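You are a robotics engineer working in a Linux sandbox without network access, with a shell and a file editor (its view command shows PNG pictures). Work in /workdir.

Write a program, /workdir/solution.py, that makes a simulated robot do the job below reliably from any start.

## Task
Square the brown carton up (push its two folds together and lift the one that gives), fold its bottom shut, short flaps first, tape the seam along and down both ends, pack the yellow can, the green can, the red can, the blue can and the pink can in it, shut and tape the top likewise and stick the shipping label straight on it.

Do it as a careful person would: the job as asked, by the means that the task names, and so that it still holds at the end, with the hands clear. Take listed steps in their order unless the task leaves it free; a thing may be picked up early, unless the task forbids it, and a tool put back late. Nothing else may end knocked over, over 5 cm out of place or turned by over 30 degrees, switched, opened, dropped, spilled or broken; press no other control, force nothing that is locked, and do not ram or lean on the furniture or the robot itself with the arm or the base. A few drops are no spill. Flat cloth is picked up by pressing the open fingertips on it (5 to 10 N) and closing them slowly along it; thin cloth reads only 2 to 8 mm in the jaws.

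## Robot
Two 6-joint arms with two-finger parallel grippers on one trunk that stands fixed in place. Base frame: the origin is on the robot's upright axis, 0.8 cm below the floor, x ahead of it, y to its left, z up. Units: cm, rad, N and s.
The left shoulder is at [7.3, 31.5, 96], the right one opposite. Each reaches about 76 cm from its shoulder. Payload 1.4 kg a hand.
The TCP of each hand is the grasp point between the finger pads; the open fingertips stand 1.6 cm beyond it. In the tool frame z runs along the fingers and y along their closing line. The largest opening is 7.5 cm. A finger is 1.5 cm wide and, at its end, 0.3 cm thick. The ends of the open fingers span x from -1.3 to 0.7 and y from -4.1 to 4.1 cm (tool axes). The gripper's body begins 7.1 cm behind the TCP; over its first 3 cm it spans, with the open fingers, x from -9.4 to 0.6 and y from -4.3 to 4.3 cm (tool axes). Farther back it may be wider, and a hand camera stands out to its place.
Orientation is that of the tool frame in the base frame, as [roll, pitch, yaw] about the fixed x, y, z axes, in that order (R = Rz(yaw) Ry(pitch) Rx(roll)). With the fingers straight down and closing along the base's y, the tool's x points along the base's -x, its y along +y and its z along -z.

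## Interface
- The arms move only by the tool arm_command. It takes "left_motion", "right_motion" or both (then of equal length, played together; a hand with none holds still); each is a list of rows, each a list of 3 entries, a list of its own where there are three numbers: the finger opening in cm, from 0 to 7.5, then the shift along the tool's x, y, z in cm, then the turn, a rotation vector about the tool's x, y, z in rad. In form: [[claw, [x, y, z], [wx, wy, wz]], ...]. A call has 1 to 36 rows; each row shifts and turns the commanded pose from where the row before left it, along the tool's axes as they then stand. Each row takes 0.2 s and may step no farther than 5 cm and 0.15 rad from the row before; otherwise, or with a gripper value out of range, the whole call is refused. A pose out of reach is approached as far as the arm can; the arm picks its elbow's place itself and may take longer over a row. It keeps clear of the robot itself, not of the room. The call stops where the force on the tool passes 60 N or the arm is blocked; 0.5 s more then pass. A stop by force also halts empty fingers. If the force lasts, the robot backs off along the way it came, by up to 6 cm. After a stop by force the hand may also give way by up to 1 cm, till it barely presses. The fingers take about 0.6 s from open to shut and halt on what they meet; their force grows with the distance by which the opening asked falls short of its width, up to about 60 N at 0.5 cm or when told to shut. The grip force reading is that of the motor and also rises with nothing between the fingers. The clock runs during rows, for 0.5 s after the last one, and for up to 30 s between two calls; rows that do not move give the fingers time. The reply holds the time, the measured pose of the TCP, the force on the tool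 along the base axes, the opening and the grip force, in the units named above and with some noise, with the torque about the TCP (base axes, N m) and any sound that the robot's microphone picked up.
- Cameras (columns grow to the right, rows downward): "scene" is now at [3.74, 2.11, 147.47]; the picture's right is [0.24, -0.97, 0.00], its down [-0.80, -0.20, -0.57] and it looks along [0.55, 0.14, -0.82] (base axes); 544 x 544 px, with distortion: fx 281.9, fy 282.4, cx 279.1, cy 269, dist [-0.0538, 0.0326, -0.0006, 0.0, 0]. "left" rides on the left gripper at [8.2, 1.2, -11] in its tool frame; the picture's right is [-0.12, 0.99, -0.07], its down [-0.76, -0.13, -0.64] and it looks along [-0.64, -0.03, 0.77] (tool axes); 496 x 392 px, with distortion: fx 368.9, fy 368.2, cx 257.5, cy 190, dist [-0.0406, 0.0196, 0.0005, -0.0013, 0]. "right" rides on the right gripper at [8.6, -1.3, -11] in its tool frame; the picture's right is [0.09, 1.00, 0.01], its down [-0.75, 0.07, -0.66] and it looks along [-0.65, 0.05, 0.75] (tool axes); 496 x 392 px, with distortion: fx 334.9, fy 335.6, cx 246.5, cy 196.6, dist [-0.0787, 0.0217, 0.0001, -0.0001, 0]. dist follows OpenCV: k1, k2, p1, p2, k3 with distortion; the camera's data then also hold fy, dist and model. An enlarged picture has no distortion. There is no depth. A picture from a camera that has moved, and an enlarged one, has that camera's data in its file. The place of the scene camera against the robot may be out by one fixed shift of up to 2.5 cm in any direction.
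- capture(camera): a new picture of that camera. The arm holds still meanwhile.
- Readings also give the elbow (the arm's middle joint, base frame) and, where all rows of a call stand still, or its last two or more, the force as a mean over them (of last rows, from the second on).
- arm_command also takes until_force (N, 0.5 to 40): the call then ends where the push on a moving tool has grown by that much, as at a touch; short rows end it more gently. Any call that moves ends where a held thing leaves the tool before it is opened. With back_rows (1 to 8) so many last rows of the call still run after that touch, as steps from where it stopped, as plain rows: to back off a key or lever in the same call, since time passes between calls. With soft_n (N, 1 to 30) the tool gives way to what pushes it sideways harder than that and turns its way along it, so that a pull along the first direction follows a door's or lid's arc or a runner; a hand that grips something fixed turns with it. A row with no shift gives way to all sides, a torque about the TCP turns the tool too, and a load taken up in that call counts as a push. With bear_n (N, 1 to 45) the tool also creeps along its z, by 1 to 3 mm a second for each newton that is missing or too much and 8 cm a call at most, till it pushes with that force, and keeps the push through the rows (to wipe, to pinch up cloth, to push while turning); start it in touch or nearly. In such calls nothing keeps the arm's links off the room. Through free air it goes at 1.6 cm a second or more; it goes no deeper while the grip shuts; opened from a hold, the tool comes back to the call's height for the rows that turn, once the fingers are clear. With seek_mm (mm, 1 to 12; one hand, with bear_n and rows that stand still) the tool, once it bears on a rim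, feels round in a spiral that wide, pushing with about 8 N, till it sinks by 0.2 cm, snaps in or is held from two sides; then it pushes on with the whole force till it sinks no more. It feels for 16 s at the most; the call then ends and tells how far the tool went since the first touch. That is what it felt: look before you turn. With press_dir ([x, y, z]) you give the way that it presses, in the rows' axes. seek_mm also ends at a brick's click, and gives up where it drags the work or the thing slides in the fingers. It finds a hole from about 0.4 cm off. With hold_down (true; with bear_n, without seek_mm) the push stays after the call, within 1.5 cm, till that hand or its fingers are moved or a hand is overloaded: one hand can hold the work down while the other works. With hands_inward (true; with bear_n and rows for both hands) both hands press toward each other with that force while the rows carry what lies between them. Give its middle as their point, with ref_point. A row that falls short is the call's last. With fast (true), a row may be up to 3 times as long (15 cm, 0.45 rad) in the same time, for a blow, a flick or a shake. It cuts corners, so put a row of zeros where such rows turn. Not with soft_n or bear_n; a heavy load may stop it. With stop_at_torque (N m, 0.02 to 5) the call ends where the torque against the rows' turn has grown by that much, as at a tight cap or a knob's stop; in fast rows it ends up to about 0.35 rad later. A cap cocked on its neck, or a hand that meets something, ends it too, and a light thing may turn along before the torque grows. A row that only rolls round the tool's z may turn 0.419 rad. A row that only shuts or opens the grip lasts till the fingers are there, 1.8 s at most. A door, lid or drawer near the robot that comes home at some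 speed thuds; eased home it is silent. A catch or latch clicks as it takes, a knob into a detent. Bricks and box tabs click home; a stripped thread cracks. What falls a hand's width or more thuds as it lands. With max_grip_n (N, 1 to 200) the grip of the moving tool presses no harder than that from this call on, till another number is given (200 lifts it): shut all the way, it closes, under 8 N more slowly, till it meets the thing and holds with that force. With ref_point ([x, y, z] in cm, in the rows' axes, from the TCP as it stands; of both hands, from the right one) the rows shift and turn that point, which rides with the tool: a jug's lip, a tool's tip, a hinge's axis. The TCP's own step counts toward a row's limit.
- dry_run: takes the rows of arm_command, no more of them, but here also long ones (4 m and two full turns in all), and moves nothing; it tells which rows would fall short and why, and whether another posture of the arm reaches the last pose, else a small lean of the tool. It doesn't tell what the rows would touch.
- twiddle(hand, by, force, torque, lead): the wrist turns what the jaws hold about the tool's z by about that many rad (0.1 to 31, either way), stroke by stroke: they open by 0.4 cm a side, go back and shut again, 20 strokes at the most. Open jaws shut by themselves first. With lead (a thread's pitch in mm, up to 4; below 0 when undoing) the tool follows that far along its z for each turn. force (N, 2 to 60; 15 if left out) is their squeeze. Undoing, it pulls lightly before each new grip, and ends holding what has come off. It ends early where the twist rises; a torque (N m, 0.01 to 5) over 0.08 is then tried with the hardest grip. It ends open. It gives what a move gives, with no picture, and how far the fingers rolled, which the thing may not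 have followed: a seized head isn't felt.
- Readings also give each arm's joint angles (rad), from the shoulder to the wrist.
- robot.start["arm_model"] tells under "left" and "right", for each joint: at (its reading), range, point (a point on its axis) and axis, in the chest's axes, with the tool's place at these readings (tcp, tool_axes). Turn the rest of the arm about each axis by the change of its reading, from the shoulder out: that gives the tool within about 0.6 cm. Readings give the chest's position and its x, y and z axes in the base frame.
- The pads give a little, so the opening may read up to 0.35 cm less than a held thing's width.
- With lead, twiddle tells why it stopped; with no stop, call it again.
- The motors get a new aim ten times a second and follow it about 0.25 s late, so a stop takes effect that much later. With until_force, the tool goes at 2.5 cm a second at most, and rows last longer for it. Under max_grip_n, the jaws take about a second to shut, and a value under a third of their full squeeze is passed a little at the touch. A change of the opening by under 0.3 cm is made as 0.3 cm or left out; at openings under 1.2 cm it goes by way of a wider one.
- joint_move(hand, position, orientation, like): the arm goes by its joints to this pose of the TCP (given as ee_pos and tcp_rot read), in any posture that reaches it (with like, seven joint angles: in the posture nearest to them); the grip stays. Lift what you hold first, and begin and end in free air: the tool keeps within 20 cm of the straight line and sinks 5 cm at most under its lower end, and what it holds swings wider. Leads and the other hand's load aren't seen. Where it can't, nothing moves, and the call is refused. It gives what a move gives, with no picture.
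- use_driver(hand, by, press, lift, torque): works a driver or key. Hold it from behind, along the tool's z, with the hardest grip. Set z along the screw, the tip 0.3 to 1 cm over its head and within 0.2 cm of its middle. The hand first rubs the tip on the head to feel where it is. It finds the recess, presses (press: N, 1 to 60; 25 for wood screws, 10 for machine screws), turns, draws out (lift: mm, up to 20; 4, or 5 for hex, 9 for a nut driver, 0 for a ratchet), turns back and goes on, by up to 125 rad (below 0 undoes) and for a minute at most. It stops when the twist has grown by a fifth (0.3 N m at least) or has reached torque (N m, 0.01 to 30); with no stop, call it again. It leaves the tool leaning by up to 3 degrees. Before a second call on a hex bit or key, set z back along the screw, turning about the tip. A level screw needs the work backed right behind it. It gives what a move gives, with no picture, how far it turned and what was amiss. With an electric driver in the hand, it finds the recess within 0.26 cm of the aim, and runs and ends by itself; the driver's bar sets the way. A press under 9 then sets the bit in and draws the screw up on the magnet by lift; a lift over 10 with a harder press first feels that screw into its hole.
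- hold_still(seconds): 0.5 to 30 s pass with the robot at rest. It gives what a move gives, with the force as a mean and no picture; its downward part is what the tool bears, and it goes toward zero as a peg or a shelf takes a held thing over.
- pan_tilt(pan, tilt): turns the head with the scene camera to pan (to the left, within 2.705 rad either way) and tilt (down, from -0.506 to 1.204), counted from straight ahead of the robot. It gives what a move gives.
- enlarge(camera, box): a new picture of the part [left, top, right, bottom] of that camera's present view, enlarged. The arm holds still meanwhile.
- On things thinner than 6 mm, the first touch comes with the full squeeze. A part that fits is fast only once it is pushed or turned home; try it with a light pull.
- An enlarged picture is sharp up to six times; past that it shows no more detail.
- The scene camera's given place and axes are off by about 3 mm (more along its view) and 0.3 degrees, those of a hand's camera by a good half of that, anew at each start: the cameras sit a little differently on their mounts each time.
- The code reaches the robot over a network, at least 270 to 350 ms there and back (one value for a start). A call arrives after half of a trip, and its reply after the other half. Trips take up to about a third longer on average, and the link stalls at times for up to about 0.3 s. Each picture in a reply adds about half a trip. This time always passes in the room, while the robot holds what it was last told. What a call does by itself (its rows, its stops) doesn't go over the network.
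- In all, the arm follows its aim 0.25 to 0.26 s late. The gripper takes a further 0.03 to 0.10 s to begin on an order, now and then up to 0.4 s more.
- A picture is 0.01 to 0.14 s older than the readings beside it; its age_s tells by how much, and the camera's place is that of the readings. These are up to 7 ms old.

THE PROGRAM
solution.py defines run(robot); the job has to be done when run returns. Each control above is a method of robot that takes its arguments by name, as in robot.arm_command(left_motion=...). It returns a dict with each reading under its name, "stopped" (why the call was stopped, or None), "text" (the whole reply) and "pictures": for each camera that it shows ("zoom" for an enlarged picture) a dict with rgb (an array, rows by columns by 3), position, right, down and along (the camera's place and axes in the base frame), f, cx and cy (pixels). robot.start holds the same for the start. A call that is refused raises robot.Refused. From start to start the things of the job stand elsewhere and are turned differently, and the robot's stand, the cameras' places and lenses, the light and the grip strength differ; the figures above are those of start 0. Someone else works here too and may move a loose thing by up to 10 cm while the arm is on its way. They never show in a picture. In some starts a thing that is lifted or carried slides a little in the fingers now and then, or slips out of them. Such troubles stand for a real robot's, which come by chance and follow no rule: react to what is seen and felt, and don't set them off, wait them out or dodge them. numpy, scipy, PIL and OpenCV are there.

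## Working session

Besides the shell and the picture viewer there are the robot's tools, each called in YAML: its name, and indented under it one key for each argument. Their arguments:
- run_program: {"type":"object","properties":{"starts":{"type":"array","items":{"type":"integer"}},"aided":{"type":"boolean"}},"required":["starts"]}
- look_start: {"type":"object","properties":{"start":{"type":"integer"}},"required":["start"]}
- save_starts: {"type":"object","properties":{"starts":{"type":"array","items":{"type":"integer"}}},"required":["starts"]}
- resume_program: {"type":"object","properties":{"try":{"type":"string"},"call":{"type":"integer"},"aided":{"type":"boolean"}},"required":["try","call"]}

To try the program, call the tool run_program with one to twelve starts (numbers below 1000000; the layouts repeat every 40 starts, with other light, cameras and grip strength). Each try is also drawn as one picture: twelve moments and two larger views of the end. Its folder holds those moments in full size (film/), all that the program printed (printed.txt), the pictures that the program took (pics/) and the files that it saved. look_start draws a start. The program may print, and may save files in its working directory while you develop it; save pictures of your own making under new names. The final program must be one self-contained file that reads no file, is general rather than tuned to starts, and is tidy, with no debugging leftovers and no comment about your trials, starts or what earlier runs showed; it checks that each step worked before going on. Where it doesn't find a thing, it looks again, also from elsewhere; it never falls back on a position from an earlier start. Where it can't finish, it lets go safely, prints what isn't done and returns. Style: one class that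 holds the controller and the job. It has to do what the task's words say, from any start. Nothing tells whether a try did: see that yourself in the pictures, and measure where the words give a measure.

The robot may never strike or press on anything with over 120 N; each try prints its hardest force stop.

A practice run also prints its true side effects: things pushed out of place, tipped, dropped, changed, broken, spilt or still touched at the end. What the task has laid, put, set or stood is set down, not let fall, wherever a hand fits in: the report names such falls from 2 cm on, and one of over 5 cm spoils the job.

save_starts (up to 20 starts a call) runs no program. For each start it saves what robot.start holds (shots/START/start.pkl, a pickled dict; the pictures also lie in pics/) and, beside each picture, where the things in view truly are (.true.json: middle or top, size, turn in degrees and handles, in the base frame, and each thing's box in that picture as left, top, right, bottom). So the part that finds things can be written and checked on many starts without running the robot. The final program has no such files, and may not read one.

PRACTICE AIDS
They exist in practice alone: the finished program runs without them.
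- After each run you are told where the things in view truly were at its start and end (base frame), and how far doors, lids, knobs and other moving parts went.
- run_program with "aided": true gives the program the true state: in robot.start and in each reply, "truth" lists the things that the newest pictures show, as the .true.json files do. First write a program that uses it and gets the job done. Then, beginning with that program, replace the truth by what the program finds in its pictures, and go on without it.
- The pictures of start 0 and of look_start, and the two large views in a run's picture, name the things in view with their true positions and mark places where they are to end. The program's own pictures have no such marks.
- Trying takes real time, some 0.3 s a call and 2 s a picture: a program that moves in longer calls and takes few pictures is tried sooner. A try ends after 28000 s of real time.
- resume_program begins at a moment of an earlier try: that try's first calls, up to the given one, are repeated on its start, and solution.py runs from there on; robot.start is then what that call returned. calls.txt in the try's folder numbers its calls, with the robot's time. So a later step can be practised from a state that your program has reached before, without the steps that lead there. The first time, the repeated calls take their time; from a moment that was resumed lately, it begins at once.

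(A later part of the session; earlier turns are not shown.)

```bash
cd /workdir && wc -l src/*.py && cat src/50_square.py
```

```text
   195 src/00_head.py
   241 src/10_motion.py
   173 src/20_calib.py
   244 src/30_eyes.py
   185 src/40_cans.py
   188 src/50_square.py
   259 src/55_fold.py
   168 src/60_tape.py
    91 src/70_label.py
   119 src/90_run.py
    36 src/constants.py
    69 src/dev.py
    82 src/helpers.py
     5 src/init.py
   102 src/shapes.py
  2157 total

    # ------------------------------------------------------------------ squaring up

    @staticmethod
    def at_fold(hand, x, z, force=NIL):
        """Shut fingers that point down and in at a fold of the flat carton."""
        return touch(vec(x, 0, z), frame(-SIDE[hand] * X - Z, -Y), 0, force)

    def squaring_zone(self, pose):
        """Balls that cover the room needed to slide the flat carton to a pose, open it and work on it."""
        sheet = np.array([(x, y, 0.5) for x in np.linspace(-9, 24, 9) for y in np.linspace(-11.5, 11.5, 7)])
        sweep = np.vstack([p + sheet @ axes.T for p, axes in (between(self.carton, pose, t) for t in (0.35, 0.7, 1))])
        overhang = pose[0] + np.array([(-18, y, 9) for y in range(-12, 13, 4)]) @ pose[1].T
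        arms = [self.balls_at(hand, placed(pose, self.at_fold(hand, x, 0.8))) for hand, x in zip(HANDS, (-12, 27))]
        later = self.bench + vec((0, 0, 16), (-8, 14, 5), (-2, 12, 5), (5, 10, 5))
        return (np.vstack([sweep, overhang, later, arms[0][0], arms[1][0]]),
                np.r_[[2.5] * (len(sweep) + len(overhang)), 18, 8, 8, 8, arms[0][1], arms[1][1]])

    def squaring_place(self):
        """The place for the flat carton that is near the bench and has the fewest things in the way."""
        def cost(pose):
            gaps = self.gaps(self.squaring_zone(pose), 'table', 'carton')
            margin = min(self.margin(hand, placed(pose, self.at_fold(hand, x, 3))) for hand, x in zip(HANDS, (-11, 27)))
            return (sum(4 * (gap < 1) if name in SLOTS else 5 * max(2 - gap, 0) ** 2 for name, gap in gaps.items())
                    + 100 * max(0.33 - margin, 0) + norm(pose[0] - self.bench - 4 * Y)
                    + 0.3 * abs(deg(yaw_of(pose)) + 90))

        return min(((self.bench + vec(x, y, 0), turn(2, rad(yaw))) for x in (-1, 1, 3, 5) for y in range(-2, 23, 2)
                    for yaw in (-105, -97, -90, -83, -75)), key=cost)

    def make_room(self):
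        """Puts aside what is in the way, and slides the flat carton to where both hands get at its folds."""
        for _ in range(4):
            place = self.squaring_place()
            if min(self.gaps(self.squaring_zone(place))[part] for part in GUN_PARTS) < 0.3 and not self.gun_aside:
                self.lay_gun_aside()
                place = self.squaring_place()
            zone = self.squaring_zone(place)
            self.log('place', place[0], deg(yaw_of(place)), {k: round(float(v), 1) for k, v in self.gaps(zone, 'table', 'carton').items() if v < 2})  #DEV
            for colour in sorted(SLOTS, key=lambda name: -self.cans[name][0][1]):
                x, y, _ = self.cans[colour][0]
                if self.gaps(zone)[colour] < 1 or y < 20 and x < 60:
                    self.shift_can(colour, zone)
            self.slide_flat_carton(place)
            room = min(self.gaps(self.squaring_zone(self.carton), 'table', 'carton').values())
            self.log('room', room, apart(self.carton, place))  #DEV
            if apart(self.carton, place) < (3.5 if room > 0.2 else 1):
                return
        raise RuntimeError('the flat carton does not slide')

    def slide_flat_carton(self, place):
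        def press(hand, height, force=0):
            point = vec(7.5 + 13 * SIDE[hand], np.clip(36 - start[0][0], -4.5, 7), height)
            to_base = (ARMS[hand][1] - start[0]) @ start[1] - point
            return touch(point, downward(np.arctan2(to_base[1], to_base[0]), 3), 0, -force * Z)

        def drag(hand):
            way = [placed(between(self.carton, place, t), press(hand, 0.8, 6)) for t in np.linspace(0, 1, 7)]
            pull = way[-1][0] - way[0][0]
            return [changed(aim, force=aim[3] + pull / max(norm(pull) / 3, 1)) for aim in way]

        start = self.carton
        self.approach(**{hand: partial(press, hand, 6) for hand in HANDS})
        self.move_both(self.carton, press, [(1,), (0.8, 6)])
        self.move(**{hand: drag(hand) for hand in HANDS})
        self.catch_up()
        self.move_both(place, press, [(1,), (8,)])
        self.carton = place
        self.see_carton()

    def approach(self, **aims):
        """Takes the hands to aims in the carton's frame, and follows if the carton has been moved meanwhile."""
        for _ in range(4):
            before = self.carton
            for hand, aim in aims.items():
                self.travel(hand, aim(), self.carton)
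            self.see_carton()
            if apart(self.carton, before) < 1.2:
                return
        raise RuntimeError('the carton does not stay in its place')

    def open_carton(self):
        """Pushes the folds together and lifts the one that gives till the carton is past square."""
        def brace(force):
            return self.at_fold('left', -10.5, level['left'], vec(force, 0, -2 - force / 7))

        def lift(angle, force):
            fold = 10.3 * X + turn(1, -rad(angle)) @ X * 15
            height = level['right'] + fold[2] - angle / 400
            return self.at_fold('right', fold[0], height, -force * unit(fold + 10.6 * X))

        def squeeze(steps, **options):
            self.move(self.carton, left=[brace(force * np.cos(rad(angle) / 2.5)) for angle, force in steps],
                      right=[lift(*step) for step in steps], **options)
            return norm(self.tip('left') - self.tip('right'))

        outside = {'left': -12, 'right': 27.5}
        self.approach(**{hand: lambda hand=hand: self.at_fold(hand, outside[hand], 8) for hand in HANDS})
        self.move(self.carton, **{hand: self.at_fold(hand, outside[hand], -0.5, -2 * Z) for hand in HANDS})
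        self.expect('a hand does not get down to its fold', *HANDS)
        if abs(self.tip('left')[2] - self.tip('right')[2]) > 0.7:
            raise RuntimeError('a hand has come down on something')
        self.set_table(np.mean([self.tip(hand)[2] for hand in HANDS]))
        level, start = {hand: self.tip(hand)[2] - self.table for hand in HANDS}, self.shear
        self.log('level', self.table, level)  #DEV
        level['right'] += self.fold_height
        self.move(self.carton, 0.5, right=changed(lift(start, 0), 2.2 * X))
        level['right'] -= self.lag('right')[2]
        self.move(self.carton, 0.5, left=changed(brace(0), 0.1 * Z), right=lift(start, 0))
        span = squeeze([(start, 9)])
        self.show('seated')  #DEV
        if max(norm(self.lag(hand)) for hand in HANDS) > 1.8:
            self.fold_height -= 0.15
            raise RuntimeError('the fingers miss the folds')
        most = np.interp(start, (5, 18), (32, 20))
        squeeze([(start, most), (start + 4, most), (start + 8, 0.8 * most), (start + 17, 17)], step=0.4)
        given = span - squeeze([(max(30, start + 20), 11), (48, 9)], step=1)
        self.show('lifted %.1f' % given)  #DEV
        if not 1.3 < given < 4.7:
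            if given < 1.3:
                squeeze([(start, 12)], step=1)
                self.fold_height += 0.2
            raise RuntimeError('the fold does not give')
        squeeze([(angle, np.interp(angle, (50, 70), (7, 5))) for angle in np.linspace(56, 104, 6)], step=1, dwell=2)
        self.show('104'); self.snap('104', self.carton[0] + 7 * Z, 25)  #DEV
        self.carton = (self.carton[0] + self.carton[1][:, 0] * max(self.carton[0][1] - 5, 0), self.carton[1])
        self.move(self.carton, 1, left=changed(brace(0), 0.4 * Z, force=4 * X), right=lift(100, 5))
        self.move(self.carton, 1, left=brace(0), right=[lift(90, 2), lift(75, 1), lift(60, 0)])
        self.move(self.carton, left=[self.at_fold('left', -12, 1.5), self.at_fold('left', -14, 8)],
                  right=[changed(lift(60, 0), vec(3, 0, 1.5)), changed(lift(60, 0), vec(4.5, 0, 4.5))])
        self.shear = 55
        self.see_carton()
        if self.shear < 40:
            raise RuntimeError('the carton does not stay open')

    def stand_carton_up(self):
        """Takes the lying tube by its upper bottom flap and tips it onto its top flaps."""
        def pinch(tipped, pitch, lift, opening=0):
            fingers = turn(0, -rad(pitch)) @ Z
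            hinge = turn(0, -rad(tipped)) @ vec(slant, -HEIGHT - FLAP, across)
            return vec(0, foot, lift) + hinge - 5.5 * fingers, frame(fingers, X), opening, NIL

        if self.stance != 'lying':
            return
        foot, slant, across = HEIGHT / 2 + FLAP, WIDTH * np.cos(rad(self.shear)), WIDTH * np.sin(rad(self.shear))
        self.park('left')
        self.approach(right=lambda: changed(pinch(0, 120, 0.5, 4), -5.5 * Y))
        self.move(self.carton, 2, right=[changed(pinch(0, 120, -0.8, 4), -4.5 * Y), pinch(0, 120, -2.3, 4)])
        self.move(self.carton, 0.5, right=pinch(0, 115, 0.3), dwell=1)
        if self.opening('right') < 0.12:
            raise RuntimeError('the fingers missed the flap')
        axes = turn(2, rad(-45 - self.shear / 2))
        goal = (self.bench - axes @ vec(slant / 2, foot + across / 2, 0), axes)
        self.move(step=2, right=[placed(between(self.carton, goal, t), pinch(tipped, pitch, 1.5))
                                 for tipped, pitch, t in ((20, 118, 0.2), (38, 135, 0.6), (60, 160, 1))])
        self.move(goal, 1, right=[pinch(60, 160, 0), pinch(75, 160, 0), pinch(90, 158, 0)])
        self.grip(5, 'right')
        self.nudge('right', -6 * self.aim['right'][1][:, 2])
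        self.stance, self.carton = 'bottom up', (self.bench + (HEIGHT + FLAP) * Z, axes)
        self.see_carton()

    def true_carton_up(self):
        """Shears the standing tube by its short flaps until it springs back to square."""
        def pinch(hand, shear, height, opening):
            half = turn(2, rad(shear - 90) / 2)
            return half.T @ X * SIDE[hand] * LENGTH / 2 + (6 + height) * Z, half @ frame(0.5 * Y - Z, -Y), opening, NIL

        def at_flap(hand, height):
            return placed((NIL, turn(2, rad(self.shear - 90) / 2)), pinch(hand, self.shear, height, 5))

        beyond = 53
        for slack in (4.5, 7, 9):
            self.approach(**{hand: partial(at_flap, hand, 5) for hand in HANDS[::-1]})
            self.move_both(self.carton, at_flap, [(4,), (0,)])
            self.pinch_flaps(*HANDS)
            way = np.sign(90 - self.shear)
            self.carton, self.shear = (self.bench + vec(-2, 0, HEIGHT + FLAP), turn(2, -np.pi / 2)), 90
            shearing = [(90 + way * beyond * share, 1, 0) for share in (0, 0.5, 1)]
            self.move_both(self.carton, pinch, shearing, spin=0.08, dwell=2)
            self.snap('sheared', self.carton[0])  #DEV
            self.move_both(self.carton, pinch, shearing[1::-1] + [(90, 0, 0)], spin=0.08)
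            self.grip(4, *HANDS)
            self.move_both(self.carton, pinch, [(90, 5, 4)])
            self.see_carton()
            if abs(self.shear - 91) < slack:
                return
            beyond = 57 if np.sign(90 - self.shear) == way else 30
        raise RuntimeError('the carton does not stay square')
```

```bash
cd /workdir && cat src/55_fold.py
```

```text
    # ------------------------------------------------------------------ folding

    def crease(self, hand, flap, fork, end, give=0.13):
        """Folds a flap by the aims fork(angle, force), while the other hand leans against the push.

        The finger would slide down a stiff flap if it ran ahead, so it waits for it and pushes the harder.
        Give is how far, for each newton, the fingers and the carton yield without the joints showing it.
        """
        def stroke(*angles, dwell=0):
            aims = [placed(self.carton, fork(a, force=force)) for a in angles]
            self.move(step=0.7, dwell=dwell, **{
                hand: [changed(aim, give * aim[3] * LEVEL, force=aim[3]) for aim in aims],
                other: [changed(hold, force=hold[3] - aim[3] * LEVEL) for aim in aims]})
            return (self.lag(other) * LEVEL - self.lag(hand)) @ unit(aims[-1][3])

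        other, trouble = OTHER[hand], f'a {"long" if flap > 1 else "short"} flap does not fold'
        hold, angle, force = self.aim[other], max(self.flaps[flap], 0), 5.5 if flap > 1 else 4.5
        for _ in range(9):
            if angle > 55:
                break
            trail = stroke(angle + 10, angle + 20)
            self.log('crease', round(angle + 20), round(force, 1), round(trail, 1), self.lag(hand).round(1), self.lag(other).round(1))  #DEV
            angle, force = angle + np.clip(20 - 10 * trail, 0, 20), np.clip(force + trail, 3, 10)
        if angle <= 55:
            self.snap('trouble', self.carton[0])  #DEV
            raise RuntimeError(trouble)
        stroke(*np.linspace(angle, end, 6)[1:], dwell=2)
        self.expect(trouble, hand)

    def splay_long_flaps(self):
        """Bends both a little outward, so that the short flaps pass between them.

        For want of reach, the empty carton is rocked toward the robot meanwhile, and it is set down square.
        """
        def pinch(hand, height, opening, angle=0, shear=0):
            out, ahead = -SIDE[hand] * Y, np.sign((self.carton[0] - ARMS[hand][1]) @ self.carton[1][:, 0]) * X
            place, lean = (2, 0.4) if hand == 'left' and not empty else (-6, 1.1)
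            flap = (out - out[1] * X * rad(shear) * empty) * WIDTH / 2, rotation(np.cross(Z, out) * rad(angle))
            return placed(flap, (height * Z + place * ahead, frame(lean * ahead - Z, -ahead), opening, NIL))

        empty = not self.packed
        self.approach(**{hand: lambda hand=hand: pinch(hand, 10.5, 4.5) for hand in HANDS[::-1]})
        self.move_both(self.carton, pinch, [(9.5, 4.5), (6, 4.5)])
        self.grip(0, *HANDS)
        (p, axes), edge, shear = self.carton, vec(0, -WIDTH / 2, -HEIGHT - FLAP), 1.1 * (93 - self.shear)
        rocked = axes @ turn(0, rad(8) * empty)
        self.move_both((p + (axes - rocked) @ edge, rocked), pinch, [(6, 0, 14, shear + 5)], spin=0.06, dwell=1)
        self.snap('splayed', p)  #DEV
        self.move_both(self.carton, pinch, [(6, 0, 3, shear)], spin=0.06)
        self.grip(3, *HANDS)
        self.move_both(self.carton, pinch, [(10.5, 3, 1)])
        self.flaps[2:] = -3

    def fold_bottom_short_flaps(self):
        """Folds both at once, and then so far into the carton that they spring back to level."""
        def fork(hand, angle, radius=LEVER, force=0, opening=3.5):
            return on_flap(SIDE[hand] * X, 0.3 * Y, angle, radius, force, opening)

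        def poke(hand, angle, radius=3.6, force=0):
            tilt = np.interp(angle, (100, 140), (13, 3.5))
            return on_flap(SIDE[hand] * X, 0.3 * Y, angle, radius, force, 0, tilt, -2 * Y)

        self.turn_carton(self.on_bench(-2, 0, -90))
        self.splay_long_flaps()
        self.approach(**{hand: lambda hand=hand: fork(hand, -12, 9.5) for hand in HANDS})
        stroke = [(angle, LEVER, min(angle / 3, 3.8)) for angle in range(0, 101, 5)]
        self.move_both(self.carton, fork, [(-12, 9), (-12,), (-5,), *stroke], step=0.6, dwell=2)
        self.expect('a short flap does not fold', *HANDS)
        self.move_both(self.carton, fork, [(angle, LEVER, 0, 0) for angle in (85, 65, 45)])
        self.move_both(self.carton, poke, [(40, 4.5)])
        self.flaps[:2] = 52
        self.see_carton()
        for deepest in (150, 165, 170):
            angles = np.linspace(55, deepest, 10)
            stroke = [(a, np.interp(a, (105, 135), (4.8, 3.6)), np.interp(a, (55, 90), (0, 4.5))) for a in angles]
            self.move_both(self.carton, poke, stroke, step=1, dwell=2)
            self.expect('a short flap does not go down', *HANDS)
            self.move_both(self.carton, poke, [(a,) for a in angles[::-2]] + [(45, 4.5)])
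            self.flaps[:2] = 95
            self.see_carton()
        self.move_both(self.carton, poke, [(8, 9)])

    def turn_carton(self, goal):
        """Leads the carton by a long flap to a pose."""
        def grasp(hand, side, x, lean, camera):
            flap = side * WIDTH / 2 * Y, turn(0, side * rad(max(self.flaps[2 + (side > 0)], 0)))
            return hand, [placed(flap, (vec(x, 0, z), frame(lean * X - Z, camera * X), 5, NIL)) for z in (11, 10, 6)]

        def reach(choice):
            return self.margin(choice[0], *[placed(pose, choice[1][0]) for pose in poses])

        if apart(self.carton, goal) < 2.5:
            return
        poses = [between(self.carton, goal, t) for t in np.linspace(0, 1, 7)]
        sides = [side for side, angle in zip((-1, 1), self.flaps[2:]) if angle < self.flaps[2:].min() + 15]
        choices = starmap(grasp, product(HANDS, sides, (-5, 5), (-0.5, 0.5), (-1, 1)))
        hand, (above, near, pinch) = max(choices, key=reach)
        self.park(OTHER[hand])
        self.approach(**{hand: lambda: above})
        self.move(self.carton, **{hand: [near, pinch]})
        self.pinch_flaps(hand)
        self.move(**{hand: [placed(between(self.carton, goal, t), changed(pinch, opening=0))
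                            for t in np.linspace(0, 1, 7)]})
        self.grip(5, hand)
        self.move(goal, **{hand: above})
        self.carton = goal
        self.see_carton()
        if apart(self.carton, goal) > 6:
            raise RuntimeError('the carton does not follow the hand')

    def pinch_flaps(self, *hands):
        self.grip(0, *hands)
        if not all(0.12 < self.opening(hand) < 1 for hand in hands):
            raise RuntimeError('the fingers missed a flap')

    @staticmethod
    def long_fork(hand, angle, radius=LEVER, force=0, opening=3.5, shift=NIL):
        """The aim for folding the long flap on the hand's own side."""
        tilt, lean = (np.interp(angle, (0, 45), (18, 26)), 0.25) if hand == 'left' else (28, 0.2)
        return on_flap(-SIDE[hand] * Y, lean * X, angle, radius, force, opening, tilt, shift)

    def fold_first_bottom_long_flap(self):
        """The right hand creases its flap while the left one keeps the carton from sliding."""
        if self.flaps[2] > CREASED:
            return
        left, right = (partial(self.long_fork, hand) for hand in HANDS)
        self.approach(left=lambda: left(-10, 9.5), right=lambda: right(-10, 9.5))
        self.move(self.carton, left=[left(-13, 3.5), left(0, 3.5, 0, 2.8)],
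                  right=[right(-12), right(max(self.flaps[2], 0))])
        self.crease('right', 2, right, 95, 0.24)
        self.move(self.carton, 2, left=[left(-16, 3.5), left(-10, 9.5)], right=self.letting_up('right'))
        self.flaps[2] = 48

    def letting_up(self, hand, radius=LEVER):
        """The aims by which a hand lets its long flap spring back, and leaves it."""
        return [self.long_fork(hand, a, radius, 0, 0) for a in SPRINGING] + [self.long_fork(hand, 10, 9, 0, 0)]

    def fold_last_long_flap(self):
        """The left hand creases its flap while the right one presses the other down, which keeps the carton there."""
        if self.flaps[3] > CREASED:
            return
        left, right = (partial(self.long_fork, hand) for hand in HANDS)
        self.approach(left=lambda: left(-10, 9.5), right=lambda: right(10, 9, 0, 0))
        self.move(self.carton, left=left(-12), right=right(20, 3.2, 0, 0))
        self.move(self.carton, 0.8, left=left(max(self.flaps[3], 0)),
                  right=[right(a, 3.2, force, 0) for a, force in ((45, 2), (60, 6), (75, 9), (91, 15))])
        self.crease('left', 3, left, 95, 0.18)
        self.move(self.carton, 2, left=self.letting_up('left'), right=self.letting_up('right', 3.2))
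        self.flaps[3] = 48
        if self.see_carton()[2:].min() < CREASED:
            raise RuntimeError('the long flaps are not creased')

    def turn_carton_over(self):
        """Lifts it between a left fingertip, as the pivot, and the open right fingers, which roll it round."""
        def hold(hand, height, roll, tilt, force=11, gap=0):
            wall = (WIDTH + BOARD) / 2 + gap
            if hand == 'left':
                way = turn(1, -rad(np.interp(height, (12, 29), (20, 60)))) @ -Z
                return touch(vec(0, wall, height), frame(0.4 * way - Y, -X - way[0] * Z), 0, -force * Y)
            axes = turn(0, -rad(tilt)) @ turn(1, rad(roll + 12)) @ frame(Y, X)
            return touch(vec(0, -wall - 1.7 * np.sin(rad(tilt)), height), axes, 3.2, force * Y)

        def room(pose):
            arms = [self.balls_at(hand, *[placed(pose, hold(hand, *w)) for w in landing]) for hand in HANDS]
            return min(1, *[gap for balls in arms for gap in self.gaps(balls, 'carton').values()])

        if self.stance == 'upright':
            return
        start, top, end, down = 11.4, 29, 7.3, (-(HEIGHT + FLAP) * Z, EYE)
        landing = [(end, 180, 16), (end, 180, 16, 0), (end + 0.5, 180, 18, 0, 1.5), (end + 6, 180, 20, 0, 4)]
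        self.approach(**{hand: lambda hand=hand: placed(down, hold(hand, start + 2, 22, 18, 0, 4)) for hand in HANDS})
        foot = (self.carton[0] + down[0], self.carton[1])
        goal = max(((self.bench + vec(x, y, 0), turn(2, rad(-16))) for x in (0, 2) for y in (0, 3, -2, 6)), key=room)
        self.move_both(foot, hold, [(start, 10, 15, 0, 2), (start, 0, 15, 0), (start, 0, 15)], step=0.7, dwell=1)
        self.show('squeezed')  #DEV
        self.move_both(foot, hold, [(20, 0, 8)])
        self.move_both(goal, hold, [(top, roll, 0) for roll in range(0, 181, 30)])
        self.show('rolled'); self.snap('rolled', goal[0] + 29 * Z)  #DEV
        self.stance, self.flaps = 'upright', np.zeros(4)
        self.carton, self.shear = (goal[0] + (HEIGHT + BOARD) * Z, goal[1]), 180 - self.shear
        self.move_both(goal, hold, [(13, 180, 8)])
        self.expect('the carton has slid in the hands', *HANDS)
        self.move_both(goal, hold, landing, step=0.7)
        self.see_carton()

    def clasp(self, pose, hand, gap=0, force=0, rise=0):
        """The aim with shut fingers against a long wall of the packed carton, bearing some of its weight."""
        out, lean = -SIDE[hand] * Y, vec(0.1 + 0.3 * SIDE[hand] * yaw_of(pose), 0, -0.34)
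        return placed(pose, touch(out * ((WIDTH + BOARD) / 2 + gap) + (rise - 3.5) * Z, frame(lean - out, 0.3 * Z - X),
                                  0, force * (0.22 * Z - out)))

    def slide_carton(self, goal):
        """Takes the packed carton between both hands and leads it to a pose."""
        def move(pose, *waypoints):
            self.move_both((NIL, EYE), partial(self.clasp, pose), waypoints, step=1)

        if apart(self.carton, goal) < 2:
            return
        self.approach(**{hand: lambda hand=hand: placed(undone(self.carton), self.clasp(self.carton, hand, 3, 0, 3))
                         for hand in HANDS})
        move(self.carton, (1.7,), (0,), (0, 12))
        self.move(step=1, **{hand: [self.clasp(between(self.carton, goal, t), hand, 0, 12) for t in (0.3, 0.6, 1)]
                             for hand in HANDS})
        self.catch_up()
        move(goal, (0, 12), (0,), (1,), (2.5, 0, 4))
        self.carton = goal
        self.see_carton()
        if apart(self.carton, goal) > 3:
            raise RuntimeError('the carton does not follow the hands')

    def fold_top_short_flaps(self):
        """Folds one after the other onto the cans, and leaves one left fingertip on each, since they spring back."""
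        def near(angle, radius=5.4, force=0, tilt=25):
            return on_flap(-X, 0.45 * Y, angle, radius, force, 4, tilt)

        def far(angle, radius=5.3, force=0):
            return on_flap(X, -0.3 * Y, angle, radius, force, 4, np.clip(angle / 5, 0, 12) - radius)

        def bridge(angle):
            return on_flap(X, -0.55 * Y, angle, 6.9, 0, 7.5, 0, 2.5 * Y)

        self.flaps[:2] = self.flaps[:2].clip(0, 50)
        down = np.clip(90 + 8 * (HEIGHT - 2 * BOARD - 0.5 - self.can_height), 95, 104)
        self.approach(left=lambda: far(-12, 9.5), right=lambda: near(-12, 9.5))
        self.move(self.carton, left=[far(-24, 3.2), far(min(self.flaps[1], 30), 3)],
                  right=[near(-14), near(self.flaps[0])])
        self.crease('right', 0, near, down, 0.18)
        self.move(self.carton, left=[far(-24, 3.2), far(-16, 5.5)], right=pressing(near(down, 5), 17))
        self.flaps[0] = down
        self.see_carton()
        self.move(self.carton, left=far(self.flaps[1]))
        self.crease('left', 1, far, down)
        self.move(self.carton, left=[far(a) for a in SPRINGING] + [bridge(35)], right=pressing(near(down, 5, 0, 40), 7))
        self.flaps[1] = 52
        self.see_carton()
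        self.move(self.carton, 0.6, left=[bridge(a) for a in np.linspace(40, down, 6)] + [pressing(bridge(down), 17)])
        self.expect('the short flaps do not go down', 'left')
        self.move(self.carton, right=[changed(near(down, 5, 0, 40), way)
                                      for way in (NIL, vec(-4, -1, 2), vec(-7, -2, 10))])
        self.flaps[:2] = down
        self.see_carton()

    def fold_first_top_long_flap(self):
        """Once it is creased, it keeps the short flaps down, so that the left hand can leave them."""
        def right(angle, radius=None, force=0):
            return on_flap(-Y, 0.25 * X, angle, radius or np.interp(angle, (60, 90), (5.5, 5)), force, 3.2,
                           np.interp(angle, (70, 90), (50, 38)))

        self.travel('right', right(-15, 9.3), self.carton)
        self.move(self.carton, right=[right(-12), right(max(self.flaps[2], 0))])
        self.crease('right', 2, right, 92)
        self.snap('long', self.carton[0])  #DEV
        hold = self.aim['left']
        self.move(left=[changed(hold), changed(hold, 10 * Z + 3 * self.carton[1][:, 1])],
                  right=pressing(self.aim['right'], 9))
        self.move(self.carton, right=self.letting_up('right', 5))
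        self.flaps[:3] = 90, 90, 48
        self.see_carton()
```

```bash
cd /workdir && cat src/60_tape.py src/70_label.py
```

```text
    # ------------------------------------------------------------------ taping

    @staticmethod
    def gun_grasp(way):
        """The aim (gun frame) at the handle: 1 is the grasp for taping, -1 has the hand the other way round."""
        return GUN_GRIP + (way - 1) * 0.7 * X, frame(vec(0.4 - 0.11 * way, 0, -1), way * X), 5.5, NIL

    def way_to_grip_gun(self, pose):
        return 1 if self.margin('right', placed(pose, self.gun_grasp(1))) > -0.15 else -1

    def room_for_gun(self, pose):
        """How far it would lie from the other things and from the table's edge."""
        balls = pose[0] + GUN_BALLS[:, :3] @ pose[1].T, GUN_BALLS[:, 3]
        return min(3, *self.gaps(balls, 'table', *GUN_PARTS).values(), *[self.inside_table(p) - 2 for p in balls[0]])

    def lay_gun_aside(self):
        """Lays it well to the right of the work, pointing the way that suits taping."""
        def cost(pose):
            return (norm(pose[0] - self.gun[0]) + 1.5 * pose[0][1] - 30 * self.room_for_gun(pose)
                    + 300 * max(0.25 - self.margin('right', placed(pose, self.gun_grasp(1))), 0))

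        self.grip_gun(self.way_to_grip_gun(self.gun))
        places = product(range(28, 50, 3), range(-46, -29, 3), (-80, -95))
        self.put_gun_down(min(((vec(x, y, self.gun[0][2]), turn(2, rad(yaw))) for x, y, yaw in places), key=cost))
        self.gun_aside = True

    def put_gun_back(self):
        """Lays it where it was found, or just beside that if the carton stands too close."""
        if self.gun_home:
            self.grip_gun(self.way_to_grip_gun(self.gun_home))
            (x, y, _), axes = self.gun_home
            poses = [(vec(x, y - shift, self.gun[0][2]), axes) for shift in (0, 1.5, 3)]
            self.put_gun_down(max(poses, key=self.room_for_gun))

    def take_gun(self):
        if self.way_to_grip_gun(self.gun) < 0:
            self.lay_gun_aside()
        self.grip_gun(1)

    def crowding(self, aim):
        """By how much the right hand comes too close to the trunk."""
        return np.clip(2.3 - self.gaps(self.balls_at('right', changed(aim, opening=5.5)))[0], 0, 3.2)

    def grip_gun(self, way):
        """Lifts it by its handle. Near the trunk, the hand leans, and comes and goes aslant."""
        p, axes, opening, _ = grasp = self.gun_grasp(way)
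        for _ in range(4):
            before = self.gun
            lean = turn(0, self.crowding(placed(before, grasp)) / 8 * before[1][1, 0])
            aim, away = (p, lean @ axes, opening, NIL), before[1] @ lean @ lean @ Z
            self.travel('right', changed(aim, 9 * lean @ Z), self.gun)
            self.see_gun('right')
            if apart(self.gun, before) < 2 and self.aim['right'][2] == opening:
                self.gun_home = self.gun_home or self.gun
                self.move(self.gun, 2, right=[changed(aim, 5 * lean @ Z), aim])
                self.grip(0, 'right')
                if 1.5 < self.opening('right') < 3.2:
                    self.hold_gun_at(p, axes)
                    for part in GUN_PARTS:
                        del self.obstacles[part]
                    self.nudge('right', 12 * away)
                    return
                self.grip(opening, 'right')
                self.nudge('right', 9 * away)
        raise RuntimeError('the tape gun could not be gripped')

    def hold_gun_at(self, p, axes):
        """Notes the tool's pose in the gun's frame."""
        self.held['right'] = {'name': 'tape gun', 'grasp': (p, axes, 0, NIL), 'tip': (GUN_ROLLER - p) @ axes,
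                              'weight': 4.5, 'middle': (vec(2, -0.5, 0) - p) @ axes,
                              'balls': np.c_[(GUN_BALLS[:, :3] - p) @ axes, GUN_BALLS[:, 3]]}

    def see_gun_in_hand(self):
        """Notes how far the gun has pivoted between the fingers, which takes its roller off the seam."""
        def shape(x, eye):
            return gun_shape(placed(self.pose('right'), (*undone((p, turn(1, x[3]) @ axes)), 0, NIL)))[:4]

        self.travel('right', self.roller_at(14.5, 6, 12), self.carton)
        (p, axes, _, _), roller = self.held['right']['grasp'], self.tip('right')
        self.held['right'] = None
        guesses = [np.r_[roller, pivot] for pivot in (0, -0.15, 0.15)]
        numbers, share = self.match(self.picture(at=roller, half=14), shape, guesses, 0, np.diag([0, 0, 0, 0.1]))
        self.log('pivot', deg(numbers[3]), share)  #DEV
        self.hold_gun_at(p, turn(1, numbers[3] * (share > 0.78)) @ axes)

    def put_gun_down(self, pose):
        grasp = self.held['right']['grasp']
        self.gun = pose[0] + self.crowding(placed(pose, grasp)) * X, pose[1]
        self.travel('right', changed(grasp, 11 * Z), self.gun)
        self.move(self.gun, right=changed(grasp, 1.5 * Z))
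        self.move(self.gun, 0.5, right=changed(grasp, 0.3 * Z))
        self.held['right'], self.gun_home = None, None if pose is self.gun_home else self.gun_home
        self.move(self.gun, right=grasp, dwell=2)
        self.grip(5, 'right')
        self.nudge('right', 9 * Z)
        self.see_gun('right')

    def roller_at(self, x, z, lean, along=0, up=0):
        """The aim (carton frame) with the roller over the seam and the handle leaning toward the robot."""
        axes = turn(1, -rad(lean)) @ np.c_[-Z, X, -Y]
        aim = placed((vec(x, 0, z) - axes @ GUN_ROLLER, axes), self.held['right']['grasp'])
        return changed(aim, force=vec(along, 0, up))

    def roll(self, *waypoints, step=0.5, dwell=0):
        """Moves the gun while the left hand leans against its push, and gives the roller's x and z."""
        hold, along = self.aim['left'], self.carton[1][:, 0]
        aims = [placed(self.carton, self.roller_at(*waypoint)) for waypoint in waypoints]
        n = len(self.sounds)  #DEV
        self.move(step=step, dwell=dwell, right=aims,
                  left=[changed(hold, force=hold[3] * Z - along * (aim[3] @ along)) for aim in aims])
        x, y, z = (self.tip('right') - self.carton[0]) @ self.carton[1]
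        self.log('roll', vec(*waypoints[-1]), 'at', vec(x, y, z), 'F', (self.push('right') @ self.carton[1]).round(), 'lean', round(deg(np.arcsin((self.pose('right')[1] @ self.held['right']['grasp'][1].T)[2, 1]))), 'rips', self.sounds[n:].count('rip'))  #DEV
        return x, z

    @staticmethod
    def across_seam(height, opening, force=0):
        """The left hand's aim with one fingertip on each long flap, at the near end."""
        return touch(vec(-6.5, 0, height + 0.2), frame(0.3 * X - Z, -X), opening, -force * Z)

    def hold_flaps_shut(self):
        self.approach(left=lambda: self.across_seam(8.5, 7.5))
        self.move(self.carton, 1, dwell=3, left=[self.across_seam(*waypoint) for waypoint in (
            (7, 7.5), (3.6, 7.5), (2, 6.3, 4), (1, 5.7, 8), (0, 5.5, 24), (0, 3, 24))])
        self.expect('the long flaps do not go down', 'left')

    def tape_seam(self):
        """With the flaps held shut: up the far end, along the seam and down the near end, feeling for both edges."""
        def beside_seam(height, force=0):
            return touch(vec(-2, 6.3, height + 0.2), self.long_fork('left', 90)[1], 0, -force * Z)

        self.flaps[:] = 90
        self.see_carton()
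        self.travel('right', self.roller_at(14.5, 3, 12), self.carton)
        self.sounds = ''
        self.move(self.carton, right=[self.roller_at(14, -6, 8), self.roller_at(12.4, -6, 8)])
        wall = self.roll((11.5, -6, 8, -6), dwell=2)[0]
        x = wall = self.roll((wall, -5, 8, -5, 1), (wall, -1.5, 14, -4.5, 1), step=0.4)[0]
        for height in np.arange(-1.1, 4, 0.35):
            x, top = self.roll((wall, height, 14, -4.5 if x > wall - 0.3 else -2.5, 0.7), step=0.2)
            if x < wall - 1:
                break
        self.sounds += 'edge '
        top = self.roll((wall - 1.2, top + 0.1, 14))[1]
        self.roll((wall - 1.2, top - 0.1, 14, 0, -5.5))
        top = self.roll((wall - 5.5, top, 3, -1, -6))[1]
        self.move(left=[changed(self.aim['left']), changed(self.aim['left'], self.carton[1] @ vec(-2, 2, 2.5))])
        self.move(self.carton, left=[changed(beside_seam(3), vec(-4, 1, 0)), beside_seam(3), beside_seam(0),
                                     beside_seam(0, 20)])
        self.snap('hold2', self.carton[0], 16)  #DEV
        top = self.roll((0, top, 20, -1, -6), (-7, top, 38, -1, -6), (-9.5, top, 43, -1, -4.5), step=0.6)[1]
        for place in np.arange(-10.2, -16, -0.5):
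            x, z = self.roll((place, top, 45, -0.5, np.interp(place, (-11.7, -10.7), (-2.7, -4))), step=0.25)
            if z < top - 0.7:
                break
        x = self.roll((x, top - 1.5, 50, 0, -1), (x, top - 1.7, 54, 4, -1), step=0.4)[0]
        self.sounds += 'edge '
        self.cut_tape(*self.roll((x, top - 6.2, 54, 4.5, -1.5), step=0.4))
        self.move(self.carton, left=[beside_seam(0), beside_seam(7)])
        self.log('sounds', self.sounds)  #DEV
        if not re.search(WHOLE_STRIP, self.sounds):
            raise RuntimeError('the tape did not run from end to end')

    def cut_tape(self, x, z):
        """Tips the blade onto the tape, and takes the gun off the carton."""
        self.roll((x, z, 40, 5), (x - 0.5, z - 0.3, 28, 5), dwell=1)
        self.roll((x - 3, z, 30), (x - 3.5, 7, 30), step=1.5)
        self.snap('cut', self.carton[0], 16)  #DEV

    # ------------------------------------------------------------------ the label

    @staticmethod
    def at_label(camera, pitch, opening):
        """The aim (label frame) with one finger over and one under the label's free end."""
        return touch(vec(1.4 - LABEL[0] / 2, 0, -0.15), turn(1, rad(pitch)) @ frame(X, camera * Y), opening)

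    def laying_label(self, camera, droop, opening=0):
        """The aim (frame of the label's place) that has the far end of the drooping label on the carton."""
        return touch(5 * X - turn(1, rad(droop)) @ X * 9.5, self.at_label(camera, 22, 0)[1], opening)

    def label_plan(self):
        """The carton's pose, the side of the right hand's camera and its pitch that suit the feeder's place."""
        def worth(plan):
            pose, camera, pitch = plan
            pinch = self.at_label(camera, pitch, 2.5)
            aims = [placed(self.label, changed(pinch, way)) for way in (NIL, -4 * X, 10 * Z)]
            points, radii = self.balls_at('right', *aims)
            carton = pose[0] - HEIGHT / 2 * Z, pose[1], vec(LENGTH, WIDTH, HEIGHT) / 2 + 0.3
            gap = min(*self.gaps((points, radii), 'feeder', 'carton').values(), (box_gap(points, carton) - radii).min())
            if pose is not self.carton:
                gap = min(gap, *self.gaps(self.balls_at('right', self.clasp(pose, 'right', 1)), 'carton').values())
            margin = self.margin('right', *aims, *[placed(pose, self.laying_label(camera, droop)) for droop in (8, 50)])
            return min(margin, 0.2) + min(gap, 0.7) / 5 - pitch / 200 - apart(pose, self.carton) / 300

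        poses = [self.carton] + [self.on_bench(1, y, 22) for y in (3, 6, 9)]
        return max(product(poses, (-1, 1), (30, 38)), key=worth)

    def take_label(self):
        self.park(*HANDS)
        self.see_label()
        pose, camera, pitch = self.label_plan()
        self.log('plan', pose[0], deg(yaw_of(pose)), camera, pitch)  #DEV
        self.slide_carton(pose)
        self.park('left')
        aim = self.at_label(camera, pitch, 2.5)
        for _ in range(4):
            before = self.label
            self.travel('right', changed(aim, vec(-4, 0, 0.6)), self.label)
            self.see_label()
            if norm(self.label[0] - before[0]) < 1.5 and self.aim['right'][2] == aim[2]:
                self.move(self.label, 0.7, right=aim)
                self.move(self.label, 0.3, right=changed(aim, 0.8 * Z, 0), dwell=2)
                self.move(self.label, 1, right=changed(aim, vec(-1, 0, 14), 0))
                balls = vec((-2, 0, -1.5), (2, -2, -3), (2, 2, -3), (1, -2, -5), (1, 2, -5)) - aim[0]
                self.held['right'] = {'name': 'label', 'tip': FINGERTIP, 'weight': 0, 'middle': NIL, 'camera': camera,
                                      'balls': np.c_[balls @ aim[1], [4] * 5]}
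                self.picture('right')  #DEV
                if not self.label_lies_at(self.label, 1.5):
                    return
                self.held['right'] = None
        raise RuntimeError('the label could not be taken')

    def label_place(self):
        return self.carton[0] - 3 * self.carton[1][:, 1], self.carton[1]

    @staticmethod
    def dab(x, y, height=0, force=0, lean=0.35):
        """The left hand's aim (frame of the label's place) for pressing the label on."""
        return touch(vec(x, y, height + 0.3), frame(vec(0.08, -lean, -1), Y), 3, -force * Z)

    def lay_label(self):
        """Lays it on a long flap from its far end on, and pins it with the left hand while the right one lets go."""
        if self.label is None:
            return
        if not self.held['right']:
            self.take_label()
        lay, pin = partial(self.laying_label, self.held['right']['camera']), partial(self.dab, 3, 1.5, lean=0.65)
        self.approach(right=lambda: changed(lay(36), vec(0, -3, 5)))
        place = self.label_place()
        self.move(place, 0.7, right=[lay(droop) for droop in (36, 28, 20, 14, 8)])
        self.held['right'] = self.label = None
        self.travel('left', pin(6), place)
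        self.move(place, 1, left=[pin(), pin(0, 9)], dwell=1)
        self.move(place, 0.5, right=[changed(lay(8, 1.5), way) for way in (0.7 * Z, vec(-5, 0, 1.5))])
        self.nudge('right', vec(0, -3, 4))
        self.park('right')
        self.move(place, left=[pin(), pin(3)])

    def press_label(self):
        place = self.label_place()
        self.travel('left', self.dab(3, 0, 4), place)
        for y, x in product((0, -2.5, 2.5), (3.2, 1.6, 0, -1.6, -3.2)):
            down = [self.dab(x, y, 1.2), self.dab(x, y), self.dab(x, y, 0, 12)]
            self.move(place, left=down + down[::-1])
        self.nudge('left', 6 * Z)
        self.park('left')
        if not self.label_lies_at(place, 3.5):
            raise RuntimeError('the label does not lie straight on the carton')
```

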